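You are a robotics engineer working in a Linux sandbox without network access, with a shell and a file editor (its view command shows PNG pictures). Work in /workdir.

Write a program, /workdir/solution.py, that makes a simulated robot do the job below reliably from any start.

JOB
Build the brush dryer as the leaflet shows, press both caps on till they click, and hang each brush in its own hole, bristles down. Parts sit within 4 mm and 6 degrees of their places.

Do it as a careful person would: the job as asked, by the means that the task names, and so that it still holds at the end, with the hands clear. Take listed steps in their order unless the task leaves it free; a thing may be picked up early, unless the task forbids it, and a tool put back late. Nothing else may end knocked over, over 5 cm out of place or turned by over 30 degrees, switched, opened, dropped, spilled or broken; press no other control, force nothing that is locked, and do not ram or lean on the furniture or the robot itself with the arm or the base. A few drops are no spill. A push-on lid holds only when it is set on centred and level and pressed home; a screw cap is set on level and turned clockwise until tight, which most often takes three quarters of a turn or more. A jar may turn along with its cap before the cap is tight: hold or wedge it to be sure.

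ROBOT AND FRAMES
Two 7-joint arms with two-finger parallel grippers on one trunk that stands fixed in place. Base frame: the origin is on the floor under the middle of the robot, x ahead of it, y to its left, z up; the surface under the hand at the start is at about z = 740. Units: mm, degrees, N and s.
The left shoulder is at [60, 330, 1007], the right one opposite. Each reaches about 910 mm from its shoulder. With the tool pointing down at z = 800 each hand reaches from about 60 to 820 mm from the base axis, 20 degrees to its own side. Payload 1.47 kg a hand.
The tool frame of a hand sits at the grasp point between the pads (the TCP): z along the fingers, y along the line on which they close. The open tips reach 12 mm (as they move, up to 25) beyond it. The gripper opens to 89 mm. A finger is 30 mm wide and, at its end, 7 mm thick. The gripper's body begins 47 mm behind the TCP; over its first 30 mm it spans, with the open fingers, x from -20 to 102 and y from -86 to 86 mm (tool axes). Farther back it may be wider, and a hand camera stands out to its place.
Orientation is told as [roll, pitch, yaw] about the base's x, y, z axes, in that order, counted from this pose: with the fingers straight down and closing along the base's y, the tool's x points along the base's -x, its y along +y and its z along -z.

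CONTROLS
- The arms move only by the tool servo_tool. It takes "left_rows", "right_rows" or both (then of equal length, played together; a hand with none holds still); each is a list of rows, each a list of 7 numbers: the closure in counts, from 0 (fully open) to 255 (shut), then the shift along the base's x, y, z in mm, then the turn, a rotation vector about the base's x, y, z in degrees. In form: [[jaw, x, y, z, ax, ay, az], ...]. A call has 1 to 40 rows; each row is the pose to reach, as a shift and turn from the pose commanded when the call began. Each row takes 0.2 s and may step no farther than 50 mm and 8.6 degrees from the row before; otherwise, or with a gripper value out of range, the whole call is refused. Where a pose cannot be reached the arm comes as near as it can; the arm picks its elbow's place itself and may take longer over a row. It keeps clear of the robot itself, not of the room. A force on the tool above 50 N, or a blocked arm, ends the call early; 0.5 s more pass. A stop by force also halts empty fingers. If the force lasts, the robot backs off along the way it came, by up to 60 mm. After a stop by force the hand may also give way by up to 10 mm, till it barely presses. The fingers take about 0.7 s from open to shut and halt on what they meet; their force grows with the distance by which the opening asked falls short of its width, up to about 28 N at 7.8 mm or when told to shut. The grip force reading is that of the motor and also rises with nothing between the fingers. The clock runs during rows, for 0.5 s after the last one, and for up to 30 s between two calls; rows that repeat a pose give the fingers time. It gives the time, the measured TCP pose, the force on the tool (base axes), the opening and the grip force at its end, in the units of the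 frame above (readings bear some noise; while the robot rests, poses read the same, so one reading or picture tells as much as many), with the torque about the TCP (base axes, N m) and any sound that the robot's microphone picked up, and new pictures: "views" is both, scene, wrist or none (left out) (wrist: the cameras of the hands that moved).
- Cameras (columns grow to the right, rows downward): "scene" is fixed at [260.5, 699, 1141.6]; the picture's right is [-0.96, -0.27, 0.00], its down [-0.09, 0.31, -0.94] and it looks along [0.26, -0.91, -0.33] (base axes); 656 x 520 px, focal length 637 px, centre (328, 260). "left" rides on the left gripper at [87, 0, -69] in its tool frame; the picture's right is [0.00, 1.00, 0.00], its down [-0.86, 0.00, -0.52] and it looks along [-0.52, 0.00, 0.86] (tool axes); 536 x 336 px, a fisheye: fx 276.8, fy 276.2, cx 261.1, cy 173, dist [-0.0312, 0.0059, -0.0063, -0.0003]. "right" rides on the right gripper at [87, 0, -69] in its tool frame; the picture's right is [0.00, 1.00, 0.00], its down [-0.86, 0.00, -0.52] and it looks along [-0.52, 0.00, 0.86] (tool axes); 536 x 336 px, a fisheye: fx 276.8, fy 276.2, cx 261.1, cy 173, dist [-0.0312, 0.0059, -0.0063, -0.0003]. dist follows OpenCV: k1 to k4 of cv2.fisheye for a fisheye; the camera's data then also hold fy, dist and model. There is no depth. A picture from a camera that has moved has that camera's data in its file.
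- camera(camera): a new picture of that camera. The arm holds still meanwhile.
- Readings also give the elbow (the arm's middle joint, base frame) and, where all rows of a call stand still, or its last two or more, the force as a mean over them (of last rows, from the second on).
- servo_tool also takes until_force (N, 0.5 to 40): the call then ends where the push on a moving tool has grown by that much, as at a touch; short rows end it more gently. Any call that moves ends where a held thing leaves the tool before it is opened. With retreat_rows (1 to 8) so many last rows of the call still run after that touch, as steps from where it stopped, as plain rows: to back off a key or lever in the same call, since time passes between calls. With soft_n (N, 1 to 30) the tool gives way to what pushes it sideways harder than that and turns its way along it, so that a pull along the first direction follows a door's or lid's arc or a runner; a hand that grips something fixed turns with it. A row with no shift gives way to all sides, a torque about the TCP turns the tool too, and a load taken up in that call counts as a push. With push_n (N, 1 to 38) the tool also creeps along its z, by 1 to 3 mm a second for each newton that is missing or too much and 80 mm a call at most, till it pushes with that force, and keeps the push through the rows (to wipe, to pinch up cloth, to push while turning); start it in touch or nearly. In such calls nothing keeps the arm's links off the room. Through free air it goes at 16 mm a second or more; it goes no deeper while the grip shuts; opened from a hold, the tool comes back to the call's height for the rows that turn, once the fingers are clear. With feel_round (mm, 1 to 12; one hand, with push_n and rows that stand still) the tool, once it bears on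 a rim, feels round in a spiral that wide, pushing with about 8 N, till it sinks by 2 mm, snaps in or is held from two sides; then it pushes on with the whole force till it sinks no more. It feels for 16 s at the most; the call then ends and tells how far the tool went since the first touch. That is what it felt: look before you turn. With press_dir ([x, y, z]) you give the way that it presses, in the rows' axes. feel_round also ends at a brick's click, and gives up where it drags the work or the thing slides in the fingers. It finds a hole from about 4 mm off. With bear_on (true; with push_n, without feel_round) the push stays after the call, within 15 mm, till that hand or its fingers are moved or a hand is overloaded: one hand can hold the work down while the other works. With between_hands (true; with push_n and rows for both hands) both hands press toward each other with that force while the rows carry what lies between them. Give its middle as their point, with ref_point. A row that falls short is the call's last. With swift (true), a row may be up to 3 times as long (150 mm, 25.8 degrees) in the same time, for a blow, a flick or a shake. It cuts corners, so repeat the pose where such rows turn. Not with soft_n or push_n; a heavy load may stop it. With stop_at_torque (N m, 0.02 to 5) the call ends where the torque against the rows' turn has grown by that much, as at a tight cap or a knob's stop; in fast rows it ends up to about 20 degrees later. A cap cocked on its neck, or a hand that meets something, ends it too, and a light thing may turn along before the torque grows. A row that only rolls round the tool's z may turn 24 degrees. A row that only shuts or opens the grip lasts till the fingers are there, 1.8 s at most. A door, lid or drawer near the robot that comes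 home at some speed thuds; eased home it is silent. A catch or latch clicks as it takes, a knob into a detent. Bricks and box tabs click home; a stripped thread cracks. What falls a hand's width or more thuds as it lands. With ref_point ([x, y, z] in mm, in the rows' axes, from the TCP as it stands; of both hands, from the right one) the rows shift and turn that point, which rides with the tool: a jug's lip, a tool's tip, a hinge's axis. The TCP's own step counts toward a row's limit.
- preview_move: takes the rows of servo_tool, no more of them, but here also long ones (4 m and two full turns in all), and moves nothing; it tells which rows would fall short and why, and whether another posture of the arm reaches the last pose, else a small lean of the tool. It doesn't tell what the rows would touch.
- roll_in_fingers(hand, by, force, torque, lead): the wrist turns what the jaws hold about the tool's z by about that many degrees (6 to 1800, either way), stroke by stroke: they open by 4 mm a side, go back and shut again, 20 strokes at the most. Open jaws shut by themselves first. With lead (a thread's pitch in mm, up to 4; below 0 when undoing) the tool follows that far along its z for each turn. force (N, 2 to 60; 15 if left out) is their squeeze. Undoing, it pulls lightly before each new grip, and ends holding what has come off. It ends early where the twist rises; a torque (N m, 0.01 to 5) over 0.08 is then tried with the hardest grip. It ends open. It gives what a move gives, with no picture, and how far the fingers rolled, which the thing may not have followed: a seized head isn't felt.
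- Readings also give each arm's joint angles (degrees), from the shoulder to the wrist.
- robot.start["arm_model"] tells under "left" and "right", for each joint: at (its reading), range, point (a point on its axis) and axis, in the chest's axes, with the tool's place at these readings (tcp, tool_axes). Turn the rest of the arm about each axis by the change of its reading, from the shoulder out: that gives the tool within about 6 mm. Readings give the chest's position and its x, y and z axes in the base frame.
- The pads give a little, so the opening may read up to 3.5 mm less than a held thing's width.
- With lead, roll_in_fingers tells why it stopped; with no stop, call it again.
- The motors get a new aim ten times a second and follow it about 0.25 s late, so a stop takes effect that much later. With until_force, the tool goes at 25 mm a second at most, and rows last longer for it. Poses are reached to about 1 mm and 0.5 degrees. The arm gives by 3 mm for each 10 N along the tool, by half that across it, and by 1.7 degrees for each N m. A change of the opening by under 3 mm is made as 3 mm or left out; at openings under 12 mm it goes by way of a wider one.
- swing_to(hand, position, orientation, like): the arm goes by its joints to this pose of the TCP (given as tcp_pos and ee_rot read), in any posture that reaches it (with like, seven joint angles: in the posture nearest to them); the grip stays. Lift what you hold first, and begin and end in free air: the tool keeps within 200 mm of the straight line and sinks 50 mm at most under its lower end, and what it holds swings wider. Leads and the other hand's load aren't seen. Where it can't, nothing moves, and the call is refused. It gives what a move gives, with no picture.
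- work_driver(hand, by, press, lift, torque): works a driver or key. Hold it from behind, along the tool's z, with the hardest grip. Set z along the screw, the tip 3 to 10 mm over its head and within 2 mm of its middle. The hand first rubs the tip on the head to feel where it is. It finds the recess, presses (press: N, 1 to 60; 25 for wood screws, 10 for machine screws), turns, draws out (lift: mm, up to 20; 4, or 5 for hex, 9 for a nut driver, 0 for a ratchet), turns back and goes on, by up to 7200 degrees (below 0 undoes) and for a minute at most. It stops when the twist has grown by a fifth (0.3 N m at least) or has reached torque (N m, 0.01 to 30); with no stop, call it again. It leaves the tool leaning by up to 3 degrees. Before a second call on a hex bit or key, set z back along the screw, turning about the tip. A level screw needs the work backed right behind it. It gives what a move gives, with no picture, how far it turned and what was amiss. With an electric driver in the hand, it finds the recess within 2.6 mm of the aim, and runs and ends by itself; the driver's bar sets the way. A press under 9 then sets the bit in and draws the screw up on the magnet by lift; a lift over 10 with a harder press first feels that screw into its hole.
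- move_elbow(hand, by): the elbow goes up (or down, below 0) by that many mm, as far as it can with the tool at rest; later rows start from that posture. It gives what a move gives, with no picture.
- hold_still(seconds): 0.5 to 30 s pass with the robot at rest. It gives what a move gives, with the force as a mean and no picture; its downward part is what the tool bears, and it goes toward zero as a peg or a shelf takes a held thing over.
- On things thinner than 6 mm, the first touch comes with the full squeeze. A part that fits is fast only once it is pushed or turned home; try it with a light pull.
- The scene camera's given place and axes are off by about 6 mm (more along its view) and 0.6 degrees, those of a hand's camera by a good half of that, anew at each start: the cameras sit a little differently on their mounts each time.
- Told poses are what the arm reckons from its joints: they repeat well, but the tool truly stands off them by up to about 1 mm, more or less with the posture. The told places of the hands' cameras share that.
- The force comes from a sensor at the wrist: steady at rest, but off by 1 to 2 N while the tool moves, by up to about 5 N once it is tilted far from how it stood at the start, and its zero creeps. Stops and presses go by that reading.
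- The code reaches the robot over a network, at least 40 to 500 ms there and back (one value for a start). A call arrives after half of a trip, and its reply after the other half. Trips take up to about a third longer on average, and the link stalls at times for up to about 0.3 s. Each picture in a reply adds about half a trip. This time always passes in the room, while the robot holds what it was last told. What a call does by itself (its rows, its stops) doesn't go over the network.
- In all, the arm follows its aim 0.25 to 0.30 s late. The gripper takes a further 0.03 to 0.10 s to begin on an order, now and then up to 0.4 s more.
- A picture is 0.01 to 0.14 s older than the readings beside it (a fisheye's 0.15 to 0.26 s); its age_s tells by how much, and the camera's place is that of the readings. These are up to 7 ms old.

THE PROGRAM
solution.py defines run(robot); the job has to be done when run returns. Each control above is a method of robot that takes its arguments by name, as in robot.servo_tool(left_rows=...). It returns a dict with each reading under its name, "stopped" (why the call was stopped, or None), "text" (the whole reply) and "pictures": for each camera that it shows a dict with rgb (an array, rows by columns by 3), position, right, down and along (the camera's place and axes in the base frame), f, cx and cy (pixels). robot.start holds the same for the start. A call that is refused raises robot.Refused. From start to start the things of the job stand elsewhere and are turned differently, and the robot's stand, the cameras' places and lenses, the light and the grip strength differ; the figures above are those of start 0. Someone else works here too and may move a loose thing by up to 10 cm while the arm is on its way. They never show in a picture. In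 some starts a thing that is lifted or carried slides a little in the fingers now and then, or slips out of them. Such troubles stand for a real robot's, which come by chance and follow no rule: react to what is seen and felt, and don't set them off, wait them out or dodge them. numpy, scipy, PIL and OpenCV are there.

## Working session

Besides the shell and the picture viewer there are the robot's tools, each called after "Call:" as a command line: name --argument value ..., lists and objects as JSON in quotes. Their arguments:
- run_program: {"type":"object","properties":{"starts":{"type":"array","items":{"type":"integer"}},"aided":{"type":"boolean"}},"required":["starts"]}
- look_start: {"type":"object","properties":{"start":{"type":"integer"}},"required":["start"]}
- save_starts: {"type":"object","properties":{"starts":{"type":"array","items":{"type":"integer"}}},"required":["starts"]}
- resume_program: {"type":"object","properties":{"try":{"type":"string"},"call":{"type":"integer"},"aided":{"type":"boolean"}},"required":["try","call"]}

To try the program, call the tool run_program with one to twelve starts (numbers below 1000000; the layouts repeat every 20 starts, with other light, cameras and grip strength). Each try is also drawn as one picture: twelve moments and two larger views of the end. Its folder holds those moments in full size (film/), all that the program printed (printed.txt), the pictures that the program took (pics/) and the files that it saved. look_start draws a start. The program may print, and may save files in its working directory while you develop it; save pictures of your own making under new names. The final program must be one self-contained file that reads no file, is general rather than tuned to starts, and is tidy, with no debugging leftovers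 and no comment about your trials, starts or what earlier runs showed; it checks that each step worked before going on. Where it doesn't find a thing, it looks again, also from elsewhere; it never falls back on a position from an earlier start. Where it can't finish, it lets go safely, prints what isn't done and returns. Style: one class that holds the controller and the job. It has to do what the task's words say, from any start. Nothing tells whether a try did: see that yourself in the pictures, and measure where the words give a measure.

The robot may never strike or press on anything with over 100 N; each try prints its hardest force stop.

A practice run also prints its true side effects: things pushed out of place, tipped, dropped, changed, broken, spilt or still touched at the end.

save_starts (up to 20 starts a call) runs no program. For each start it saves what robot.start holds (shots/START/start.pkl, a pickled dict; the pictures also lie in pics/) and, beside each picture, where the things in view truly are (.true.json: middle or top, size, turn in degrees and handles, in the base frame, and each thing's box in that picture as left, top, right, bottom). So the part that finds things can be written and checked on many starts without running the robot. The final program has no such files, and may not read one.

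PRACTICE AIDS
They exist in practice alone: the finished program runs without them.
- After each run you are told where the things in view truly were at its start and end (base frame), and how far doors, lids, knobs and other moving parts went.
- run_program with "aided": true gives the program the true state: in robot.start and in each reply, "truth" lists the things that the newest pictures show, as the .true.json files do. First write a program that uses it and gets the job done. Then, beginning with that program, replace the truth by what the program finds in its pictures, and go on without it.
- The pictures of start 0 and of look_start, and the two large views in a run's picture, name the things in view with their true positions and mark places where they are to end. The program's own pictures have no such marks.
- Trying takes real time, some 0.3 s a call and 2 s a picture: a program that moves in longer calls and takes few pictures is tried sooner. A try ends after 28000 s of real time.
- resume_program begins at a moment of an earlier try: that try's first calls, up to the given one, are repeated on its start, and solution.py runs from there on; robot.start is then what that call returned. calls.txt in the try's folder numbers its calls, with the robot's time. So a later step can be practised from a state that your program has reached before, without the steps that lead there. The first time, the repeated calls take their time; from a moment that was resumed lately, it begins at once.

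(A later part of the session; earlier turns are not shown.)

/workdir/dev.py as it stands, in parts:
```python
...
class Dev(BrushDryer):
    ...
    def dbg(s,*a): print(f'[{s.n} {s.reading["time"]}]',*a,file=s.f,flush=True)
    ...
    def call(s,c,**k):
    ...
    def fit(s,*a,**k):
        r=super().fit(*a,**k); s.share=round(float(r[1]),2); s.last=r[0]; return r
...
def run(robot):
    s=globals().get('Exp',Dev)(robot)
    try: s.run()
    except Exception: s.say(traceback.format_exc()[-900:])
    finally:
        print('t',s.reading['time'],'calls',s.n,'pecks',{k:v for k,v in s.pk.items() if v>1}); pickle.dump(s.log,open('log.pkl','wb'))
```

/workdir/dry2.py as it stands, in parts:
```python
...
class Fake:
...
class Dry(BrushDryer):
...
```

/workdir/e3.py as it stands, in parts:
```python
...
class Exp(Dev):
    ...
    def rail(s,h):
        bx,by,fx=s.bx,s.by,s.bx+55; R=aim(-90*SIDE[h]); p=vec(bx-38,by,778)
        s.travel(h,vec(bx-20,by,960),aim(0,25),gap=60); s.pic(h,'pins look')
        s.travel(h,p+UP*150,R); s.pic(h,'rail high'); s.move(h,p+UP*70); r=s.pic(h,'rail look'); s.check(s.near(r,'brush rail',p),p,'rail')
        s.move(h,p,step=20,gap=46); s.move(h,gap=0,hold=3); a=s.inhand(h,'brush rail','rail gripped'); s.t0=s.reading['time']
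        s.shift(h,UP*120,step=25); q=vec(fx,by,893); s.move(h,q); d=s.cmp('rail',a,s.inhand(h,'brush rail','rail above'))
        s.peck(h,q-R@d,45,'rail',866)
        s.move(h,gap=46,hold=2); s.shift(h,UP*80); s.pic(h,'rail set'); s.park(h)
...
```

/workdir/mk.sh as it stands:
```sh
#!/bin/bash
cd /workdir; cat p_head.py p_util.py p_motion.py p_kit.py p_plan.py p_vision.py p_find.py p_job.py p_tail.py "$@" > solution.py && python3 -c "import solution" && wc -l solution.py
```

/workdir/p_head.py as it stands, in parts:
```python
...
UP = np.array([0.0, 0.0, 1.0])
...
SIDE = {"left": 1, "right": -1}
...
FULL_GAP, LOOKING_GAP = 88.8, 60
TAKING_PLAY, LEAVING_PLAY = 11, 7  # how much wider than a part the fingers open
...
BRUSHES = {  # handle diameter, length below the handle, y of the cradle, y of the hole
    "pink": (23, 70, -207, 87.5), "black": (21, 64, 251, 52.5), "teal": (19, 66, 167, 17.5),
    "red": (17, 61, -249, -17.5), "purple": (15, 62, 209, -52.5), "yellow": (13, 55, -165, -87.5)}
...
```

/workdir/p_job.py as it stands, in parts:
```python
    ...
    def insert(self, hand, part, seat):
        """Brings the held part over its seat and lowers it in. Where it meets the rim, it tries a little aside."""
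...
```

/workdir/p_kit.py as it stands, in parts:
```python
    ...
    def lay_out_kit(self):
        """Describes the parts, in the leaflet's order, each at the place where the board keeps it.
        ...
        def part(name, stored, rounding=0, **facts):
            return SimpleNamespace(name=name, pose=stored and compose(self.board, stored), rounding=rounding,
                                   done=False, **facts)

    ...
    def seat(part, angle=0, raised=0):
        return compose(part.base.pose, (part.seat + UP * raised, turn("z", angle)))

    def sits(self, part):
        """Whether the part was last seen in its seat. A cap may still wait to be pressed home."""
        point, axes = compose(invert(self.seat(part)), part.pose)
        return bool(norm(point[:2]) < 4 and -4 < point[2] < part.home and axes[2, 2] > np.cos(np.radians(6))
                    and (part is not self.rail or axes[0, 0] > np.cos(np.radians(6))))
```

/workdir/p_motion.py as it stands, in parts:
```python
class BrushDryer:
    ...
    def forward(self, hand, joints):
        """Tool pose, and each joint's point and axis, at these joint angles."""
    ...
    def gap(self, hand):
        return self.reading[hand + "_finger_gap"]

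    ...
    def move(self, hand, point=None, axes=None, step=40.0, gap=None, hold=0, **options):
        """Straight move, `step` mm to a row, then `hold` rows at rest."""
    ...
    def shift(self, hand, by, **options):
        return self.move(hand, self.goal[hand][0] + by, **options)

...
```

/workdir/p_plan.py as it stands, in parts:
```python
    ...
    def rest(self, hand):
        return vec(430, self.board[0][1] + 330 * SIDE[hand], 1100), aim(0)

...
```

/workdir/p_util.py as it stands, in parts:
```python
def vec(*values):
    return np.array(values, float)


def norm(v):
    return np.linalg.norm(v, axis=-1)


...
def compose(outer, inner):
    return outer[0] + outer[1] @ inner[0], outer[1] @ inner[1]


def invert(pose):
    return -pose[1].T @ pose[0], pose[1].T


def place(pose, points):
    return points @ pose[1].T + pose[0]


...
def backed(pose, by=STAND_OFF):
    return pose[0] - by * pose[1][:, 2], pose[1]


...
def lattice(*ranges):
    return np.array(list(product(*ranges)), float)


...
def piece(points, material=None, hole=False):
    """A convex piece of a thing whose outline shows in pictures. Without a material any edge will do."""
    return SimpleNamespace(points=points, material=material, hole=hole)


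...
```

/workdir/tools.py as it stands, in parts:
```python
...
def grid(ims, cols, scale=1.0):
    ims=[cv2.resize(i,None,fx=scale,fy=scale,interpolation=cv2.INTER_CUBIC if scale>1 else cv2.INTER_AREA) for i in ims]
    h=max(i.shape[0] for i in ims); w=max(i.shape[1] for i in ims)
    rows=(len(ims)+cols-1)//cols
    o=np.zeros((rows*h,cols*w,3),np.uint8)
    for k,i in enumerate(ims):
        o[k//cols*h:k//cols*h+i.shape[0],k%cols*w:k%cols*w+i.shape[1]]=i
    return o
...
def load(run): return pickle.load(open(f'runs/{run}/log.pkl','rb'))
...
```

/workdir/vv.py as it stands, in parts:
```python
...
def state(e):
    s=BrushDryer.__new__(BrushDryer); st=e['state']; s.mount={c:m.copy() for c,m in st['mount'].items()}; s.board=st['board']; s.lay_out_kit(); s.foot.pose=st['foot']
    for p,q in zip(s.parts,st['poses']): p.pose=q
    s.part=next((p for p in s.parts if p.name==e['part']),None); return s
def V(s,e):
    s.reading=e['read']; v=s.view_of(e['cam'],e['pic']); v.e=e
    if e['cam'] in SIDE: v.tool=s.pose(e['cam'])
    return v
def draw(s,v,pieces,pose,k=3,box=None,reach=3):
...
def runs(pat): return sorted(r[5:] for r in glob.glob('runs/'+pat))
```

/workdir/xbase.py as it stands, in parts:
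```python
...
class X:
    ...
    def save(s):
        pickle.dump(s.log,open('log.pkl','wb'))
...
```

```bash
cd /workdir && ./mk.sh && cat > /tmp/d7.py <<'E'
import sys; sys.path.insert(0,'.')
exec(open('dry2.py').read().split("if __name__")[0])
f=Fake(7); e=Dry(f); f.s=e; f.taking=None; e.out=[]
o=f.swing_to
def sw(hand,position,orientation,like):
    r=o(hand,position,orientation,like)
    if f.tag.startswith(('pink','red','yel')):
        p,A,P,D=f.k.forward(hand,f.q[hand]); print(f.tag[:4],hand,bool(e.held),vec(*position),vec(*orientation),f.q[hand],'elbow',P[3],'wrist',P[5])
    return r
f.swing_to=sw
e.run()
E
python3 /tmp/d7.py
```

```text
945 solution.py
pink right False [458.4  79.8 979.2] [   2.1    9.6 -179.5] [48.8 15.4  0.2 97.  -9.7 63.1 52.7] elbow [ 144.5 -233.3 1275.7] wrist [ 371.9   27.7 1216.8]
pink right False [ 443.9  182.5 1001.9] [  0.  20. 180.] [ 59.1  24.5  -0.6  83.  -18.8  63.1  65.8] elbow [ 147.4 -185.2 1252.1] wrist [ 330.2  113.2 1223.1]
pink right False [437.5  38.9 946.4] [   4.8    9.2 -178.8] [ 47.6  10.    0.5 109.2 -11.9  58.6  53.4] elbow [ 128.8 -253.8 1286.5] wrist [ 353.3   -2.9 1187. ]
pink right False [ 431.2 -104.8  891. ] [  5.   -1.5 179.9] [ 33.    1.6  -0.2 127.5  -4.1  54.9  35.3] elbow [ 111.2 -297.  1298.5] wrist [ 375.7 -126.9 1142.2]
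pink right True [416.3 -10.7 929.7] [  28.7   15.6 -177.4] [ 52.6  14.    2.7 107.9 -30.2  76.1  68.9] elbow [ 132.  -231.7 1278.7] wrist [ 320.2   41.5 1163.6]
pink right True [403.3  89.5 958.4] [  41.1   49.2 -164.3] [ 70.2  25.1   2.9  99.3 -58.1  86.1  98.2] elbow [ 115.9 -167.4 1250.1] wrist [ 210.   145.  1120.3]
pink right True [390.3 189.7 987.2] [ -0.   88.5 175. ] [ 80.8  30.8  -0.3 103.7 -92.   85.6 134.5] elbow [  91.5 -137.3 1231.8] wrist [ 141.2  157.1 1046.9]
red  left False [398.7 179.4 962.8] [-63.   59.2 164.8] [ 56.4   2.4   5.1 138.6 -64.1  93.3 116.5] elbow [  91.8  273.8 1297.7] wrist [ 222.9   31.2 1080.4]
red  left False [ 409.2  261.3 1008.5] [ -51.6   23.7 -166.5] [ 34.1  -3.3   5.6 124.2 -42.1  96.7  74.4] elbow [  86.2  306.1 1302.6] wrist [ 343.3   93.4 1193.4]
red  left False [ 419.6  343.1 1054.2] [ -28.6   -3.9 -162.4] [  9.7 -10.8   3.3 115.3 -21.9  93.7  31.5] elbow [  56.4  327.5 1304.7] wrist [ 398.4  249.2 1293.9]
red  left False [ 430.  425. 1100.] [  0.  -0. 180.] [-14.4 -18.3  -0.  113.7  -0.   84.6 -14.4] elbow [  19.1  319.5 1301.7] wrist [ 356.3  406.1 1346.8]
red  right False [ 434.6 -130.8 1064.3] [  3.6   6.3 178.4] [ 29.  -13.5   2.2 116.1  -6.2  74.2  34.5] elbow [  43.7 -336.7 1304.3] wrist [ 344.4 -155.5 1305. ]
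red  right False [ 439.3  -26.7 1028.6] [  3.7  13.6 178.6] [ 42.2  -4.3   1.7 114.  -13.5  63.9  50.9] elbow [  81.5 -308.4 1303.2] wrist [ 333.1  -67.2 1260.5]
red  right False [443.9  77.5 992.9] [  0.  20. 180.] [ 52.8   7.4  -0.9 108.2 -19.5  53.4  62.1] elbow [ 114.9 -259.  1290.9] wrist [ 326.1   10.3 1212.6]
red  right False [437.6 -38.2 931.9] [   2.5    8.5 -179. ] [ 40.    0.2   0.6 124.2  -9.5  51.   45.4] elbow [ 100.9 -295.1 1299.9] wrist [ 348.9  -82.9 1170.3]
red  right False [ 431.3 -154.   871. ] [  0.   -1.5 180. ] [ 25.   -2.3   0.1 136.3   0.9  47.3  24.5] elbow [  96.9 -312.7 1302. ] wrist [ 368.6 -185.5 1119.5]
red  right True [418.9 -98.  861.1] [  20.5    4.  -177.5] [ 39.8   7.6   1.6 126.1 -21.8  58.4  53.1] elbow [ 129.  -270.7 1290.5] wrist [ 354.6  -71.3 1109.7]
red  right True [408.4 -42.  900.1] [  36.2   25.1 -169.6] [ 55.   10.9   3.3 120.8 -44.2  70.9  79.7] elbow [ 119.  -240.7 1284.9] wrist [ 279.5   21.2 1114.8]
red  right True [397.9  14.  939.2] [  43.9   55.5 -153.5] [ 68.   10.5   3.  126.3 -70.8  75.6 109.7] elbow [  96.7 -231.7 1285.7] wrist [ 189.7   44.  1089.1]
red  right True [387.3  70.  978.2] [  -0.    88.5 -175. ] [  76.7    8.1   -1.1  137.9 -105.4   77.9  147.5] elbow [  82.5 -239.3 1289.7] wrist [ 146.8    8.  1048.8]
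yell left False [398.  132.5 948.1] [-64.   59.7 160.5] [ 59.7   9.4   6.  133.  -64.5  94.2 118.4] elbow [ 105.4  241.6 1287.7] wrist [ 213.8   -6.5 1064.2]
yell left False [408.7 230.  998.7] [ -52.2   24.4 -168.7] [ 37.1   0.3   6.8 121.9 -41.7  97.4  77.1] elbow [  99.2  292.6 1299.8] wrist [ 338.    63.3 1183. ]
yell left False [ 419.3  327.5 1049.4] [ -29.1   -3.7 -163.1] [ 11.2 -10.2   4.2 115.5 -21.8  93.7  33.4] elbow [  59.1  326.2 1304.7] wrist [ 397.3  233.7 1289. ]
yell left False [ 430.  425. 1100.] [  0.  -0. 180.] [-14.4 -18.3  -0.  113.7  -0.   84.6 -14.4] elbow [  19.1  319.5 1301.7] wrist [ 356.3  406.1 1346.8]
yell right False [ 437.  -113.7 1043.4] [  3.9  10.2 178.1] [ 32.5 -13.5   1.7 120.5  -9.5  67.4  39.6] elbow [  44.3 -338.1 1304.3] wrist [ 334.3 -141.8 1278.7]
yell right False [443.9   7.5 986.9] [  0.  20. 180.] [ 47.4  -2.3  -1.1 121.1 -19.3  48.7  57.5] elbow [  88.2 -300.7 1302. ] wrist [ 321.2  -56.6 1204.8]
yell right False [437.6 -45.9 925.4] [  -7.8    4.5 -177.8] [ 35.1  -2.    0.3 128.7   5.7  45.4  29.2] elbow [  94.3 -305.5 1301.8] wrist [ 355.6 -119.4 1159. ]
yell right False [431.3 -99.4 864. ] [ -20.    -1.4 -179.5] [ 23.3  -0.8   2.2 139.   31.   38.5   1.3] elbow [ 103.5 -309.1 1300.8] wrist [ 361.8 -186.1 1097.1]
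yell right True [420.9 -58.9 913.6] [  2.7  -5.6 179.7] [ 35.1   4.4   1.3 119.7   1.2  61.9  35.9] elbow [ 120.7 -285.9 1295.2] wrist [ 383.7  -91.8 1167.1]
yell right True [412.5 -42.3 928.3] [ 24.2   6.1 179.4] [ 46.9  10.4   2.2 110.8 -20.9  75.2  59.3] elbow [ 130.  -252.3 1285.8] wrist [ 347.7   -0.2 1174.7]
yell right True [404.  -25.7 942.9] [  38.   30. -173.] [ 58.7  11.4   3.1 114.3 -43.9  80.3  83.6] elbow [ 114.3 -235.1 1284. ] wrist [ 266.    50.6 1147.4]
yell right True [395.5  -9.1 957.6] [  44.2   59.3 -157.5] [ 68.8   7.8   2.7 128.1 -70.   80.  113.1] elbow [  90.9 -243.8 1290.3] wrist [ 183.6   35.3 1098.4]
yell right True [387.    7.5 972.2] [ -0.   88.5 180. ] [  75.7    2.8   -1.   146.1 -102.4   80.8  149.6] elbow [  77.4 -265.7 1297.2] wrist [ 142.   -30.9 1044.3]
yell right False [397.8 -53.1 948. ] [  57.3   66.8 -157. ] [ 66.7  14.1   4.9 127.1 -69.2  92.2 123.9] elbow [ 104.2 -215.9 1278.5] wrist [ 187.5   46.3 1060.3]
yell right False [ 408.5 -113.7  998.7] [ 46.7  36.6 174.7] [ 51.7   7.3   6.  114.  -44.9  96.6  90.2] elbow [ 110.9 -256.5 1291.1] wrist [ 287.4   25.7 1179.1]
yell right False [ 419.3 -174.4 1049.3] [ 28.7   7.8 166.8] [ 33.3  -4.4   4.5 109.7 -23.   93.3  55.4] elbow [  82.4 -310.3 1303.3] wrist [ 359.5  -95.1 1287.7]
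yell right False [ 430. -235. 1100.] [  0.  -0. 180.] [ 14.4 -18.3   0.  113.7  -0.   84.6  14.4] elbow [  19.1 -340.5 1301.8] wrist [ 356.4 -253.9 1346.8]
The dryer is built and all brushes hang in it.
```

```bash
cd /workdir && grep -n -B3 -A1 "left the tool" runs/02[1-4]_*/full.txt | grep -v "^--" | cut -c1-230 | head -60; grep -h "slid" runs/024_*/full.txt | awk '{print}' | python3 -c "
import sys,re,numpy as np
for l in sys.stdin:
    v=np.array(re.search(r'slid \[(.*?)\]',l).group(1).split(),float)
    if np.linalg.norm(v)>2.5 and 'post' not in l: print(l.strip()[:150])"
```

```text
runs/021_start24/full.txt-19-teal ins t 288.1 [507.9, -40.2, 896.1] err [ 0.3  0.1 -0. ] F [-0.4, -0.4, 1.2] T [0.01, 0.08, 0.03] gap 18.4
runs/021_start24/full.txt-20-red ins t 324.5 [507.8, -72.3, 895.8] err [ 0.4  0.2 -0. ] F [1.4, -2.3, 0.9] T [-0.01, 0.06, 0.34] gap 16.0
runs/021_start24/full.txt-21-purple ins t 361.8 [508.1, -108.9, 896.4] err [ 0.6 -0.  -0. ] F [-0.4, 0.1, 0.9] T [0.03, 0.06, 0.0] gap 13.9
runs/021_start24/full.txt:22:     >> 386.0 heard: thud | stopped (right hand): the held thing left the tool; the commanded pose is now the measured one
runs/021_start24/full.txt:23:TROUBLE yellow 6.9 (stopped (right hand): the held thing left the tool; the commanded pose is now t gap 0.0 at [ -27. -144.  957.]
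runs/021_start24/full.txt-24-[(array([ -76., -128.,  754.]), 120.0, 90)]
runs/024_start1/full.txt-17-[102 150.9] plan rail right [ 0.  0. 20.] 0
runs/024_start1/full.txt-18-[105 154.1] base rail right 0.85 moved [-0.   0.5 -0.1] err [ 0.   1.  -0.2] tilt 0 rel [55.   0.5 -0.1] [0.  0.  0.2]
runs/024_start1/full.txt-19-[108 158.4] match rail 0.98 moved [-0.   0.3  0. ] err [ 0.   0.7 -0. ] tilt 0 in seat 
runs/024_start1/full.txt:20:[114 168.5]      >> stopped (right hand): the held thing left the tool; the commanded pose is now the measured one
runs/024_start1/full.txt:21:[114 168.5] TROUBLE RuntimeError: the right hand did not arrive (stopped (right hand): the held thing left the tool; the commanded pose is now the measured one)
runs/024_start1/full.txt-22-[158 229.4] board True 0.89 [468.3 -54.5 748. ] [0. 0. 0.] {'left': array([-2.1,  0.2, -1.4,  0. ,  0.2,  0.5]), 'right': array([ 1.1,  1.7,  2. ,  0.1,  0.4, -0. ]), 'scene': array([0., 0., 0., 0., 0.,
runs/024_start1/full.txt-75-[409 602.8] plan red brush right [-16.    0.   43.4] 5
runs/024_start1/full.txt-76-[418 617.0] base red brush right 0.5 moved [0.7 0.5 0. ] err [0.2 0.1 0.6] tilt 0 rel [54.9  0.7 90.6] [0.2 0.1 0.2]
runs/024_start1/full.txt-77-[423 624.4] match red brush 0.9 moved [ 0.2 -0.4 -0. ] err [ 0.1  0.1 -0. ] tilt 90 in seat 
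runs/024_start1/full.txt:78:[434 643.0]      >> heard: thud | stopped in row 4 (right hand): the held thing left the tool; the commanded pose is now the measured one
runs/024_start1/full.txt:79:[434 643.0] TROUBLE RuntimeError: the right hand did not arrive (stopped in row 4 (right hand): the held thing left the tool; the commanded pose is now the measured one)
runs/024_start1/full.txt-80-[481 709.0] board True 0.94 [468.4 -54.4 748. ] [ 0.  0. -0.] {'left': array([-2.1,  0.2, -1.4,  0. ,  0.2,  0.5]), 'right': array([ 1.1,  1.7,  2. ,  0.1,  0.4, -0. ]), 'scene': array([0., 0., 0., 0., 
runs/024_start9/full.txt-17-[102 142.0] plan rail left [ 0.  0. 20.] 0
runs/024_start9/full.txt-18-[110 153.0] base rail left 0.85 moved [ 0.8  0.5 -0.1] err [ 0.4  0.8 -0.2] tilt 0 rel [55.5  0.4 -0. ] [-0.   0.   0.3]
runs/024_start9/full.txt-19-[114 158.8] match rail 0.99 moved [0.1 0.6 0. ] err [-0.1  0.9 -0.1] tilt 0 in seat 
runs/024_start9/full.txt:20:[120 168.5]      >> stopped (left hand): the held thing left the tool; the commanded pose is now the measured one
runs/024_start9/full.txt:21:[120 168.5] TROUBLE RuntimeError: the left hand did not arrive (stopped (left hand): the held thing left the tool; the commanded pose is now the measured one)
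runs/024_start9/full.txt-22-[161 221.9] board True 0.85 [568.1  45.6 748. ] [0.  0.  0.1] {'left': array([-3.1, -5.2,  0.9, -0. ,  0. , -0.3]), 'right': array([ 2.3,  4.5, -3.5, -0. ,  0.3, -0.3]), 'scene': array([0., 0., 0., 0., 
[354 524.9] grip black brush 0.76 slid [-2.2  0.   1.6] turn [-0.   0.2  0.2] err [0.4 0.6 0.2] tilt 1
[312 445.5] grip teal brush 0.81 slid [-2.1  0.6  2. ] turn [-0.   0.3 -0.1] err [ 1.5  0.  -0.2] tilt 1
[355 505.5] grip red brush 0.9 slid [-2.6  0.4  3.7] turn [-0.  -1.7 -0. ] err [ 0.2 -0.2 -0.1] tilt 2
[208 338.8] grip right cap 1.0 slid [-2.   0.1  1.5] turn [-0. -0.  0.] err [ 1.4 -0.4 -0.9] tilt 1
[418 590.4] grip purple brush 0.86 slid [-2.8 -0.1  1.2] turn [ 0.  -0.5  0.2] err [2.  0.7 0.5] tilt 0
[307 435.4] grip left cap 0.96 slid [-2.6  0.6  1.8] turn [ 0.   0.1 -0.1] err [ 2.3 -0.4 -1.7] tilt 0
[363 514.4] grip right cap 0.89 slid [0.5 0.3 8.2] turn [-0.  0. -0.] err [-2.1  0.1 -2.3] tilt 0
```

```bash
cd /workdir && python3 - <<'E'
from vv import *
L=load('024_start8')
e=[e for e in L if e['tag']=='held'][2]
print(e['truth'][:3]); print({k:v for k,v in e['pic'].items() if k!='rgb'})
for r in runs('024_*'):
    print(r, [l.strip() for l in open(f'runs/{r}/full.txt') if 'RATTLE' in l])
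E
```

```text
[{'name': 'brush rail', 'centre': [572.0, -54.0, 845.0], 'size': [264.0, 30.0, 14.0], 'yaw': -90.0, 'tilt': 1, 'foot_top_z': [838.0, 852.0]}, {'name': 'square post', 'centre': [573.0, 63.0, 809.0], 'size': [16.0, 16.0, 109.0], 'yaw': -90.0, 'tilt': 1, 'foot_top_z': [754.0, 863.0]}, {'name': 'square post', 'centre': [573.0, -172.0, 809.0], 'size': [16.0, 16.0, 109.0], 'yaw': -90.0, 'tilt': 1, 'foot_top_z': [754.0, 863.0]}]
{'position': array([ -18.9,  961.5, 1333.5]), 'right': array([-0.9, -0.4,  0. ]), 'down': array([-0.2,  0.3, -0.9]), 'along': array([ 0.4, -0.8, -0.4]), 'f': 714.3, 'cx': 328.0, 'cy': 260.0, 'age_s': 0.053}
024_start1 ['[794 1157.6] RATTLE yellow brush', '[801 1164.3] RATTLE end0', '[806 1188.4] RATTLE end1', '[811 1212.6] RATTLE end2']
024_start10 ['[304 412.6] RATTLE black brush']
024_start11 ['[412 586.7] RATTLE purple brush']
024_start13 []
024_start18 []
024_start3 ['[395 510.7] RATTLE teal brush', '[482 618.4] RATTLE purple brush', '[525 674.0] RATTLE yellow brush']
024_start4 []
024_start5 []
024_start6 ['[431 607.7] RATTLE purple brush']
024_start7 []
024_start8 ['[339 477.8] RATTLE teal brush']
024_start9 []
```

```bash
cd /workdir && cat > w4.py <<'E'
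from vv import *
ims=[]
for r in runs(sys.argv[1]):
    L=load(r); rat=[l.split()[3] for l in open(f'runs/{r}/full.txt') if 'RATTLE' in l]
    out=[]
    for name in BRUSHES:
        E=[e for e in L if e['part']==name+' brush' and e['cam']=='scene']
        b=[e for e in E if e['tag']=='before']; h=[e for e in E if e['tag']=='held']; a=[e for e in E if e['tag']=='after']
        if not(b and h and a): continue
        s=state(b[-1]); vb,vh,va=V(s,b[-1]),V(s,h[-1]),V(s,a[1])
        P=[piece(lattice((-8,8),(110,126),(-60,0)),'wood'),s.rail.pieces[0]]
        pose,sh=s.fit([vb],P,s.rail.pose,(12,3,12,.5,.5,.5),reach=16)
        xs=[s.fit([v],P,pose,(3,.01,.01,.01,.01,.01),reach=4) for v in(vb,vh,va)]
        out.append(f"{name[:3]}{'*' if name in rat else ' '} {xs[1][0][0][0]-xs[0][0][0][0]:+.2f} {xs[2][0][0][0]-xs[0][0][0][0]:+.2f} s{sh:.1f}")
        if name=='red': ims.append(draw(s,vh,P,pose,k=3,box=(420,400)))
    print(r[4:].ljust(8),' | '.join(out))
cv2.imwrite('v/a.png',grid(ims[:8],4))
E
python3 w4.py '024_*'
```

```text
start1   pin  -0.14 +0.03 s0.6 | bla  -0.08 -0.04 s0.6 | tea  -0.01 +0.03 s0.7 | pur  -1.08 -0.32 s0.6 | yel* +0.09 +0.46 s0.6
start10  pin  -0.06 -0.04 s0.7 | bla* -0.00 -0.74 s0.7 | tea  -0.31 +0.07 s0.6 | red  -0.24 -0.13 s0.6 | pur  -0.06 +0.01 s0.6 | yel  -0.15 -0.16 s0.5
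start11  pin  -0.07 +0.04 s0.7 | bla  -0.38 +0.06 s0.7 | tea  -0.44 -0.00 s0.6 | red  +0.13 +0.08 s0.6 | pur* -1.07 -0.08 s0.6 | yel  +0.27 +0.33 s0.5
start13  pin  -0.41 +0.14 s0.6 | bla  -0.24 -0.07 s0.6 | tea  -0.17 -0.07 s0.6 | red  +0.02 +0.20 s0.6 | pur  -0.11 -0.05 s0.6 | yel  -0.44 -0.13 s0.6
start18  pin  +0.03 +0.23 s0.6 | bla  -0.01 +0.06 s0.6 | tea  -0.14 +0.03 s0.7 | red  +0.08 +0.09 s0.6 | pur  -0.10 -0.06 s0.6 | yel  -0.16 -0.11 s0.5
start3   pin  -0.02 +0.05 s0.7 | bla  -0.23 +0.13 s0.6 | tea* -0.06 +2.15 s0.6 | red  -0.02 +0.01 s0.6 | pur* -0.19 -1.65 s0.5 | yel* -0.04 -0.87 s0.4
start4   pin  -0.34 -0.13 s0.8 | bla  +0.24 +0.18 s0.7 | tea  -0.46 -0.07 s0.7 | red  +0.05 +0.00 s0.6 | pur  -0.56 -0.06 s0.5 | yel  -0.05 -0.02 s0.5
start5   
start6   pin  -0.06 +0.03 s0.6 | bla  -0.10 +0.11 s0.6 | tea  +0.14 +0.16 s0.6 | red  +0.00 -0.05 s0.6 | pur* -0.43 +0.62 s0.5 | yel  +1.82 +1.45 s0.5
start7   bla  +0.06 +0.12 s0.7 | tea  -0.24 -0.04 s0.7 | red  -0.21 +0.01 s0.7 | pur  -0.13 -0.06 s0.6 | yel  -0.07 -0.02 s0.6
start8   pin  +0.04 +0.05 s0.5 | bla  -0.86 +0.07 s0.6 | tea* -0.69 +1.10 s0.6 | red  -0.05 -0.05 s0.6 | pur  -0.28 -0.12 s0.6 | yel  +0.16 +0.16 s0.5
start9   
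```

```bash
cd /workdir && cat > w5.py <<'E'
from vv import *
ims=[]
for r in runs(sys.argv[1]):
    L=load(r); rat=[l.split()[3] for l in open(f'runs/{r}/full.txt') if 'RATTLE' in l]
    out=[]
    for name in BRUSHES:
        E=[e for e in L if e['part']==name+' brush']
        h=[e for e in E if e['tag']=='inserted']; c=[e for e in E if e['tag']=='confirm']
        if not(h and c): continue
        s=state(h[-1]); vh,vc=V(s,h[-1]),V(s,c[-1])
        hung=[p for p in s.brushes if p.pose and s.sits(p)]
        if not hung: continue
        nb=hung[-1]; P=nb.pieces[:1]; g=s.seat(nb)
        a,sa=s.fit([vh],P,g,(1,3,1,1,.3,.1),reach=10); b,sb=s.fit([vc],P,g,(1,3,1,1,.3,.1),reach=6)
        me=compose(vh.tool,invert(h[-1]['state']['grip'])); m2,s2=s.fit([vc],s.part.pieces[:1],s.seat(s.part),(1,3,1,1,.3,.1),reach=6)
        k=50*UP
        out.append(f"{name[:3]}{'*' if name in rat else ' '} {(place(a,k)-place(b,k))[1]:+.1f} {(place(me,k)-place(m2,k))[1]:+.1f} F{h[-1]['read'][vh.camera+'_contact_force'][1]:+.1f}")
        if name=='purple': ims.append(draw(s,vh,P,a,k=1)); ims.append(draw(s,vc,P,b,k=1))
    print(r[4:].ljust(8),' | '.join(out))
cv2.imwrite('v/a.png',grid(ims[:6],2))
E
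python3 w5.py '024_*'
```

```text
start1   bla  -0.5 -0.3 F+0.2 | tea  -0.5 -0.7 F+0.1 | pur  +0.5 -0.4 F-0.2 | yel* -2.9 -0.9 F+0.4
start10  bla* -6.1 -2.2 F+0.1 | tea  -0.2 -0.1 F+0.4 | red  -0.1 -0.7 F+0.8 | pur  -0.3 -0.3 F+0.4 | yel  -0.2 -0.2 F+0.3
start11  bla  -0.5 -0.5 F+0.1 | tea  +0.0 -0.6 F-0.1 | red  -0.4 -0.3 F-2.0 | pur* -0.9 +1.1 F-0.2 | yel  -0.2 -0.3 F-1.8
start13  bla  +0.1 +0.1 F-0.3 | tea  -0.2 -0.3 F+0.0 | red  +0.1 +0.3 F+0.6 | pur  -0.0 +0.1 F-0.5 | yel  -0.1 -0.1 F+0.8
start18  bla  +0.0 -0.2 F-2.4 | tea  -1.0 -0.2 F-2.7 | red  -0.4 -0.4 F-0.9 | pur  +0.2 -0.2 F-2.3 | yel  -0.1 -0.6 F-1.3
start3   bla  -0.3 -0.6 F+0.8 | tea* +1.9 +1.7 F+0.7 | red  -0.5 -0.6 F-1.5 | pur* -2.8 +2.6 F+0.8 | yel* -0.7 -1.8 F-1.1
start4   bla  +1.1 +1.7 F-0.3 | tea  +0.3 -0.4 F-0.2 | red  -0.5 -0.2 F-3.6 | pur  +0.4 -0.1 F-0.4 | yel  +0.1 -0.1 F-3.5
start5   
start6   bla  +0.1 -0.2 F+3.1 | tea  -0.7 -0.5 F+3.1 | red  -0.3 +0.0 F-0.5 | pur* +2.8 +2.2 F+3.2 | yel  +3.2 -0.8 F-0.3
start7   tea  -0.3 -0.6 F+1.1 | red  -0.4 -0.4 F-0.4 | pur  -0.2 -0.3 F+1.1 | yel  +0.0 +0.0 F+0.0
start8   bla  +0.7 -0.2 F-1.2 | tea* -3.4 -1.4 F-1.1 | red  -0.7 -1.0 F+0.2 | pur  -0.3 -0.3 F-1.3 | yel  -0.0 -0.8 F+0.0
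start9   
```

View /workdir/v/a.png

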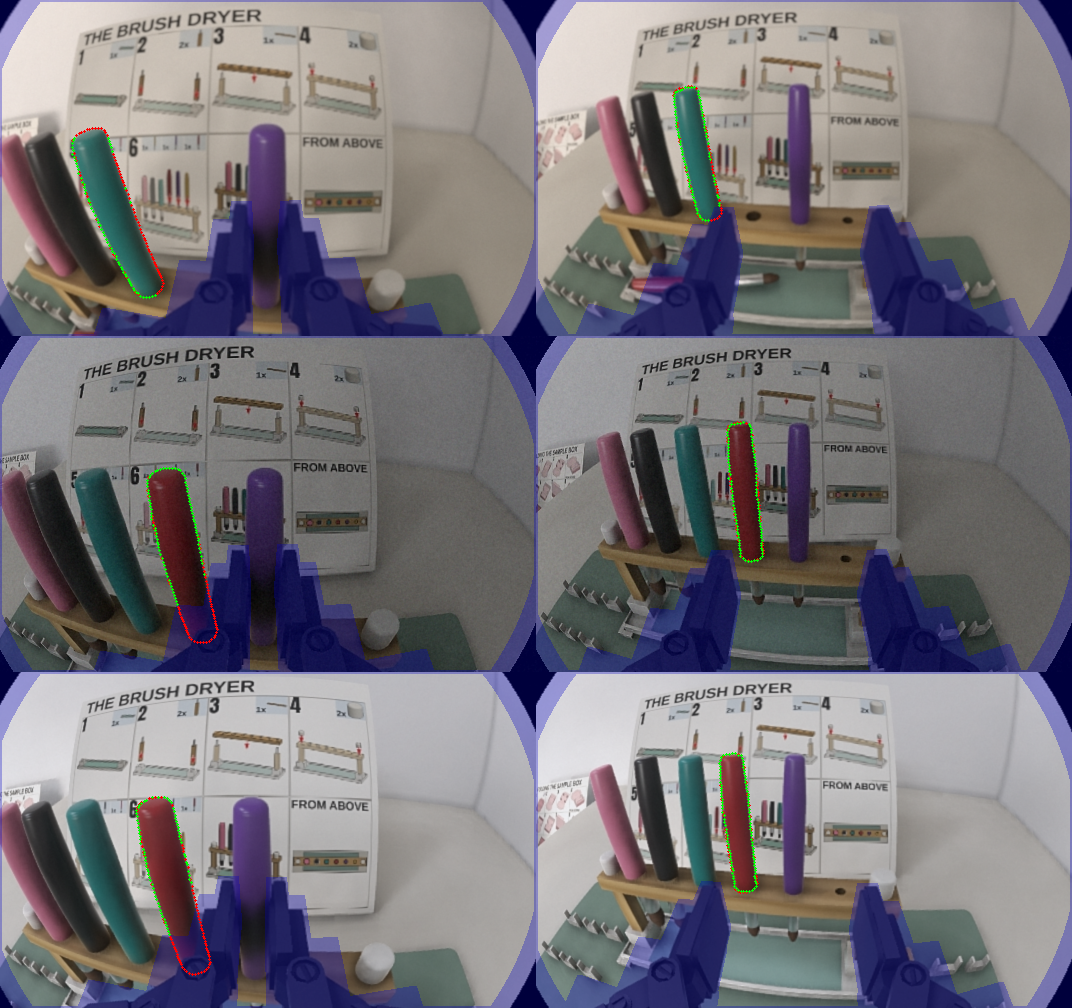

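```bash
cd /workdir && python3 - <<'E'
from vv import *
for r,n in (('024_start3','teal'),('024_start3','purple'),('024_start3','yellow'),('024_start1','yellow'),('024_start10','black'),('024_start4','yellow'),('024_start4','purple')):
    L=load(r); print(r,n,[(e['n'],e['tag'],e['cam'][0]) for e in L if e['part']==n+' brush'])
E
sed -n 383,396p runs/024_start3/calls.txt; head -3 runs/024_start3/calls.txt; grep -A12 "===== teal" runs/024_start3/full.txt; cat e4.py | head -60
```

```text
024_start3 teal [(364, 'measure_base', 'l'), (369, 'take', 'l'), (382, 'measure_grip', 'l'), (383, 'before', 's'), (388, 'inserted', 'l'), (389, 'held', 's'), (393, 'after', 's'), (395, 'after', 's'), (398, 'confirm', 'l')]
024_start3 purple [(451, 'measure_base', 'l'), (456, 'take', 'l'), (469, 'measure_grip', 'l'), (470, 'before', 's'), (475, 'inserted', 'l'), (476, 'held', 's'), (480, 'after', 's'), (482, 'after', 's'), (485, 'confirm', 'l')]
024_start3 yellow [(493, 'measure_base', 'r'), (498, 'take', 'r'), (512, 'measure_grip', 'r'), (513, 'before', 's'), (518, 'inserted', 'r'), (519, 'held', 's'), (523, 'after', 's'), (525, 'after', 's'), (528, 'confirm', 'r'), (530, 'after', 's'), (532, 'after', 's')]
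024_start1 yellow [(763, 'measure_base', 'r'), (768, 'take', 'r'), (781, 'measure_grip', 'r'), (782, 'before', 's'), (787, 'inserted', 'r'), (788, 'held', 's'), (792, 'after', 's'), (794, 'after', 's'), (797, 'confirm', 'r'), (799, 'after', 's'), (801, 'after', 's'), (804, 'after', 's'), (806, 'after', 's'), (809, 'after', 's'), (811, 'after', 's'), (814, 'after', 's'), (816, 'after', 's')]
024_start10 black [(274, 'measure_base', 'l'), (279, 'take', 'l'), (291, 'measure_grip', 'l'), (292, 'before', 's'), (297, 'inserted', 'l'), (298, 'held', 's'), (302, 'after', 's'), (304, 'after', 's'), (307, 'confirm', 'l')]
024_start4 yellow [(436, 'measure_base', 'r'), (441, 'take', 'r'), (454, 'measure_grip', 'r'), (455, 'before', 's'), (460, 'inserted', 'r'), (461, 'held', 's'), (465, 'after', 's'), (467, 'after', 's'), (470, 'confirm', 'r'), (472, 'after', 's'), (474, 'after', 's')]
024_start4 purple [(394, 'measure_base', 'l'), (399, 'take', 'l'), (412, 'measure_grip', 'l'), (413, 'before', 's'), (418, 'inserted', 'l'), (419, 'held', 's'), (423, 'after', 's'), (425, 'after', 's'), (428, 'confirm', 'l')]
383 495.6 s camera
384 496.7 s servo_tool
385 502.8 s servo_tool
386 503.8 s servo_tool
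387 504.9 s hold_still
388 505.0 s camera
389 505.1 s camera
390 506.6 s servo_tool
391 508.4 s servo_tool
392 509.5 s hold_still
393 509.6 s camera
394 510.7 s hold_still
395 510.8 s camera
396 512.1 s servo_tool
1 2.1 s swing_to
2 4.1 s swing_to
3 6.1 s swing_to
[358 462.9] ===== teal brush
[358 462.9] plan teal brush left [-15.    5.5  43.4] 30
[364 470.4] base teal brush left 0.66 moved [ 0.4 -0.1 -0. ] err [-0.2  0.2  0.7] tilt 0 rel [54.7  0.3 90.7] [0.3 0.1 0.1]
[369 476.9] match teal brush 0.84 moved [ 0.2 -0.7 -0. ] err [ 0.3 -0.6 -0. ] tilt 90 in seat 
[382 495.4] grip teal brush 0.75 slid [ 0.1  0.4 -0.1] turn [-0.  -0.6 -0.2] err [ 0.5 -0.5 -0.1] tilt 0
[385 502.8] lower -0.6 F [-0.6, 0.7, -0.8] off goal [ 0.4  0.1 -0. ]
[389 504.9] off goal [-0.5 -0.3 -0.4]
[395 510.7] RATTLE teal brush
[398 513.2] match teal brush 0.78 moved [2.3 0.5 0.2] err [7.  3.1 0.1] tilt 6 in seat [1.7 0.1 0.3]
[398 513.2] ===== red brush
[398 513.2] plan red brush right [-16.    0.   43.4] 5
[407 526.0] base red brush right 0.49 moved [ 1.1 -1.1  0. ] err [-0.1 -0.8  0.7] tilt 0 rel [55.8 -0.8 90.7] [ 0.3  0.  -0.1]
[412 530.5] match red brush 0.82 moved [ 0.2 -0.4  0. ] err [-0.1 -0.3 -0. ] tilt 90 in seat 
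class Exp(Dev):
    def watch(s,n=2,dt=.5):
        o=[]; bad=False
        for k in range(n):
            if k: s.call('hold_still',seconds=dt)
            r=s.robot.camera(camera='scene'); T={t['name'][:4]:t for t in r['truth']}
            o.append(' '.join(f"{k[0]}{T[k]['centre'][0]-673:.0f},{T[k]['yaw']:.0f}/{T[k]['tilt']}" for k in('pink','yell') if k in T))
            bad=any(T[k]['tilt']>0 for k in('pink','yell') if k in T)
        return ' | '.join(o)+(' BAD' if bad else '')
    def job(s):
        s.bx,s.by=bx,by=618.4,-105; s.middle=vec(bx,by); s.jaw={'left':0,'right':255}; h='right'
        R=aim(0,90); q=vec(657.4,-192.5,900); s.move(h,q+UP*80,R); s.move(h,q,step=6)
        for dx,dy,dz in ((0,0,0),(0,0,-1),(0,0,1),(1,0,0),(-1,0,0),(0,1,0),(0,-1,0),(0,0,0),(0,0,-1),(0,0,2)):
            s.move(h,q+vec(dx,dy,0),step=3); s.move(h,vec(q[0]+dx,q[1]+dy,895.5+dz),step=1.5,hold=3)
            a=(s.pose(h)[0]-q).round(1); F=s.reading['right_contact_force']; w0=s.watch(1)
            s.move(h,gap=19.4); w=s.watch(3)
            s.say((dx,dy,dz),a,F,w0,'>>',w)
            s.move(h,vec(q[0],q[1],895.5)); s.move(h,gap=0,hold=3)
            if 'BAD' in w: s.say('   regrip',s.watch(3,1.5),s.reading['right_contact_force'])
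```

```bash
cd /workdir && cat > rs.py <<'E'
# python3 rs.py RUN CALL > xs.py : state for resume
import sys,pickle,base64
from tools import load
L=load(sys.argv[1]); e=[e for e in L if e['n']<=int(sys.argv[2])][-1]
d=dict(e['state'],part=e['part'],n=int(sys.argv[2]))
print(f"STATE=pickle.loads(__import__('base64').b64decode({base64.b64encode(pickle.dumps(d))!r}))")
print('''
def restore(s,hand=None):
    st=STATE; s.mount=st['mount']; s.board=st['board']; s.lay_out_kit(); s.foot.pose=st['foot']; s.n=st['n']
    for p,q in zip(s.parts,st['poses']): p.pose=q
    s.part=next(p for p in s.parts if p.name==st['part'])
    for p in s.parts[:s.parts.index(s.part)]: p.done=True
    s.active=hand or max(SIDE,key=lambda h:norm(s.pose(h)[0]-s.rest(h)[0]))
    for h in SIDE: s.jaw[h]=int(255*(1-s.gap(h)/FULL_GAP))
    if st['grip']: s.held=SimpleNamespace(part=s.part,grip=st['grip'],origin=None); s.jaw[s.active]=255
''')
E
python3 rs.py 024_start3 389 > xs.py
cat > x2.py <<'E'
class Exp(Dev):
    def tr(s,r):
        return ' '.join(f"{t['name'][:3]} {t['centre'][0]:.0f},{t['centre'][1]:.0f},{t['centre'][2]:.0f} y{t['yaw']:.0f} t{t['tilt']} |" for t in r.get('truth',[]) if t['centre'][2]>840 and t['name'][:3] in('bru','pin','tea','bla'))
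    def run(s):
        restore(s); h=s.active
        s.move(h,gap=s.gap(h)+LEAVING_PLAY,hold=2); print(s.tr(s.reading),s.gap(h))
        for k in range(3): print('hold',s.tr(s.call('hold_still',seconds=.5)))
        for k in range(3): print('cam',s.tr(s.call('camera',camera='scene')))
        s.move(h,*backed(s.goal[h]),step=12)
        for k in range(3): print('hold',s.tr(s.call('hold_still',seconds=.5)))
        for k in range(3): print('cam',s.tr(s.call('camera',camera='scene')))
E
./mk.sh dev.py xs.py x2.py
```

```text
1022 solution.py
```

Call:
resume_program --try "024_start3" --call 389 --aided true

```text
start 3: the program ran to its end; ended at 517 s after 14 calls; force stops 0; side effects: none; picture: runs/025_start3/film.png
truly, at the start (base frame, mm): brush rail middle [530.0, -5.0, 765.0], turned -90.0 degrees; square post middle [464.0, 80.0, 802.0], turned -90.0 degrees; square post middle [464.0, -90.0, 802.0], turned -90.0 degrees; pink blush brush middle [550.0, -212.0, 769.0], turned -90.0 degrees; black buffing brush middle [553.0, 246.0, 768.0], turned -90.0 degrees; teal contour brush middle [552.0, 162.0, 767.0], turned -90.0 degrees; red concealer brush middle [555.0, -254.0, 766.0], turned -90.0 degrees; purple blending brush middle [554.0, 204.0, 765.0], turned -90.0 degrees; yellow liner brush middle [558.0, -170.0, 764.0], turned -90.0 degrees; post cap middle [549.0, 318.0, 749.0], turned -1.0 degrees; post cap middle [528.0, -311.0, 749.0], turned -175.0 degrees; green work board middle [568.0, -5.0, 756.0], turned -90.0 degrees; dryer foot middle [623.0, -5.0, 761.0], turned -90.0 degrees; dryer leaflet middle [853.0, 26.0, 873.0], turned -99.0 degrees
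truly, at the end (base frame, mm): brush rail middle [623.0, -5.0, 845.0], turned -90.0 degrees; square post middle [622.0, 113.0, 808.0], turned -90.0 degrees; square post middle [623.0, -122.0, 808.0], turned -90.0 degrees; pink blush brush middle [622.0, 83.0, 866.0], turned -96.0 degrees; black buffing brush middle [622.0, 48.0, 869.0], turned -91.0 degrees; teal contour brush middle [622.0, 13.0, 868.0], turned -69.0 degrees; red concealer brush middle [555.0, -254.0, 766.0], turned -90.0 degrees; purple blending brush middle [554.0, 204.0, 765.0], turned -90.0 degrees; yellow liner brush middle [558.0, -170.0, 764.0], turned -90.0 degrees; post cap middle [622.0, 113.0, 861.0], turned 3.0 degrees; post cap middle [623.0, -122.0, 861.0], turned -171.0 degrees; green work board middle [568.0, -5.0, 756.0], turned -90.0 degrees; dryer foot middle [622.0, -5.0, 761.0], turned -90.0 degrees; dryer leaflet middle [853.0, 26.0, 873.0], turned -99.0 degrees
bru 623,-5,845 y-90 t0 | pin 622,83,866 y-96 t0 | bla 622,48,869 y-90 t1 | tea 622,13,868 y-69 t0 | 24.8
hold bru 623,-5,845 y-90 t0 | pin 622,83,866 y-96 t0 | bla 622,48,869 y-90 t1 | tea 622,13,868 y-69 t0 |
hold bru 623,-5,845 y-90 t0 | pin 622,83,866 y-96 t0 | bla 622,48,869 y-90 t1 | tea 622,13,868 y-69 t0 |
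hold bru 623,-5,845 y-90 t0 | pin 622,83,866 y-96 t0 | bla 622,48,869 y-90 t1 | tea 622,13,868 y-69 t0 |
cam bru 623,-5,845 y-90 t0 | pin 622,83,866 y-96 t0 | bla 622,48,869 y-90 t1 | tea 622,13,868 y-69 t0 |
cam bru 623,-5,845 y-90 t0 | pin 622,83,866 y-96 t0 | bla 622,48,869 y-90 t1 | tea 622,13,868 y-69 t0 |
cam bru 623,-5,845 y-90 t0 | pin 622,83,866 y-96 t0 | bla 622,48,869 y-90 t1 | tea 622,13,868 y-69 t0 |
hold bru 623,-5,845 y-90 t0 | pin 622,83,866 y-96 t0 | bla 622,48,869 y-91 t0 | tea 622,13,868 y-69 t0 |
hold bru 623,-5,845 y-90 t0 | pin 622,83,866 y-96 t0 | bla 622,48,869 y-91 t0 | tea 622,13,868 y-69 t0 |
hold bru 623,-5,845 y-90 t0 | pin 622,83,866 y-96 t0 | bla 622,48,869 y-91 t0 | tea 622,13,868 y-69 t0 |
cam bru 623,-5,845 y-90 t0 | pin 622,83,866 y-96 t0 | bla 622,48,869 y-91 t0 | tea 622,13,868 y-69 t0 |
cam bru 623,-5,845 y-90 t0 | pin 622,83,866 y-96 t0 | bla 622,48,869 y-91 t0 | tea 622,13,868 y-69 t0 |
cam bru 623,-5,845 y-90 t0 | pin 622,83,866 y-96 t0 | bla 622,48,869 y-91 t0 | tea 622,13,868 y-69 t0 |
t 516.3 calls 403 pecks {}
```

```bash
cd /workdir
python3 rs.py 024_start4 461 > xs.py
cat > x2.py <<'E'
class Exp(Dev):
    def st(s):
        return {t['name'][:3]:(*t['centre'],t['yaw'],t['tilt']) for t in s.reading['truth'] if t['centre'][2]>840 and t['name'][:3] in('bru','pin','tea','bla','red','pur','yel')}
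    def tilt(s): return max(v[4] for v in s.st().values())
    def calm(s,n=2,dt=.5):
        a=s.st()
        for k in range(n):
            s.call('hold_still',seconds=dt)
            if s.st()!=a: return False
        return True
    def run(s):
        restore(s); h=s.active; p=s.held.part; P,A=s.goal[h]; rng=np.random.default_rng(1); R=[]
        s.move(h,gap=p.width+7,hold=2)
        for k in range(120):
            s.move(h,gap=0,hold=3); s.shift(h,6*UP,step=3)
            d=vec(*rng.uniform(-1.5,1.5,2),0)*rng.choice([0,1,1]); rise=rng.choice([0.,1.2,1.2,3]); play=rng.choice([4,7,7,14])
            s.move(h,P+d+6*UP); s.shift(h,-12*UP,step=3,until_force=3); t0=s.tilt()
            s.shift(h,rise*UP,hold=1); q=s.pose(h)[0]-P; c0=s.calm(1); t1=s.tilt()
            s.move(h,gap=s.gap(h)+play,hold=2); t2=s.tilt(); c1=s.calm(1)
            s.move(h,*backed(s.goal[h]),step=12); t3=s.tilt(); c2=s.calm(2); dur=0
            while not s.calm(2,1.) and dur<150 : dur+=2; s.call('hold_still',seconds=1.)
            s.dbg('T',k,d[:2],rise,play,'at',q,'tilts',t0,t1,t2,t3,'calm',c0,c1,c2,'dur',dur)
            R.append((d[0],d[1],rise,play,*q,t0,t1,t2,t3,c0,c1,c2,dur)); np.save('R.npy',np.array(R,float))
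            if dur>=150 or len(s.st())<7 and k>200: print('stuck',k); break
            s.move(h,P-vec(0,0,1),step=12,gap=p.width+7,hold=1)
        R=np.array(R,float); print(len(R),(R[:,-1]>0).sum())
E
./mk.sh dev.py xs.py x2.py
```

```text
1037 solution.py
```

Call:
resume_program --try "024_start4" --call 461 --aided true

```text
start 4: the program ran to its end; ended at 1296 s after 432 calls; force stops 0; side effects: none; picture: runs/026_start4/film.png
truly, at the start (base frame, mm): brush rail middle [430.0, -55.0, 765.0], turned -90.0 degrees; square post middle [364.0, 30.0, 802.0], turned -90.0 degrees; square post middle [364.0, -140.0, 802.0], turned -90.0 degrees; pink blush brush middle [450.0, -262.0, 769.0], turned -90.0 degrees; black buffing brush middle [453.0, 196.0, 768.0], turned -90.0 degrees; teal contour brush middle [452.0, 112.0, 767.0], turned -90.0 degrees; red concealer brush middle [455.0, -304.0, 766.0], turned -90.0 degrees; purple blending brush middle [454.0, 154.0, 765.0], turned -90.0 degrees; yellow liner brush middle [458.0, -220.0, 764.0], turned -90.0 degrees; post cap middle [345.0, -92.0, 756.0], turned 93.0 degrees; post cap middle [304.0, -14.0, 749.0], turned -116.0 degrees; dryer foot middle [523.0, -55.0, 761.0], turned -90.0 degrees; green work board middle [468.0, -55.0, 756.0], turned -90.0 degrees; dryer leaflet middle [774.0, -14.0, 873.0], turned -96.0 degrees
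truly, at the end (base frame, mm): brush rail middle [525.0, -55.0, 845.0], turned -90.0 degrees; square post middle [524.0, 63.0, 809.0], turned -89.0 degrees; square post middle [525.0, -173.0, 809.0], turned -90.0 degrees; pink blush brush middle [525.0, 34.0, 866.0], turned -35.0 degrees; black buffing brush middle [524.0, -2.0, 869.0], turned -80.0 degrees; teal contour brush middle [525.0, -38.0, 868.0], turned 127.0 degrees; red concealer brush middle [526.0, -72.0, 871.0], turned -123.0 degrees; purple blending brush middle [525.0, -107.0, 870.0], turned -10.0 degrees; yellow liner brush middle [523.0, -143.0, 874.0], turned 166.0 degrees; post cap middle [525.0, -173.0, 861.0], turned 90.0 degrees; post cap middle [524.0, 63.0, 861.0], turned -110.0 degrees; green work board middle [469.0, -54.0, 756.0], turned -90.0 degrees; dryer foot middle [524.0, -55.0, 761.0], turned -90.0 degrees; dryer leaflet middle [774.0, -14.0, 873.0], turned -96.0 degrees
stuck 16
17 5
t 1295.6 calls 893 pecks {}
```

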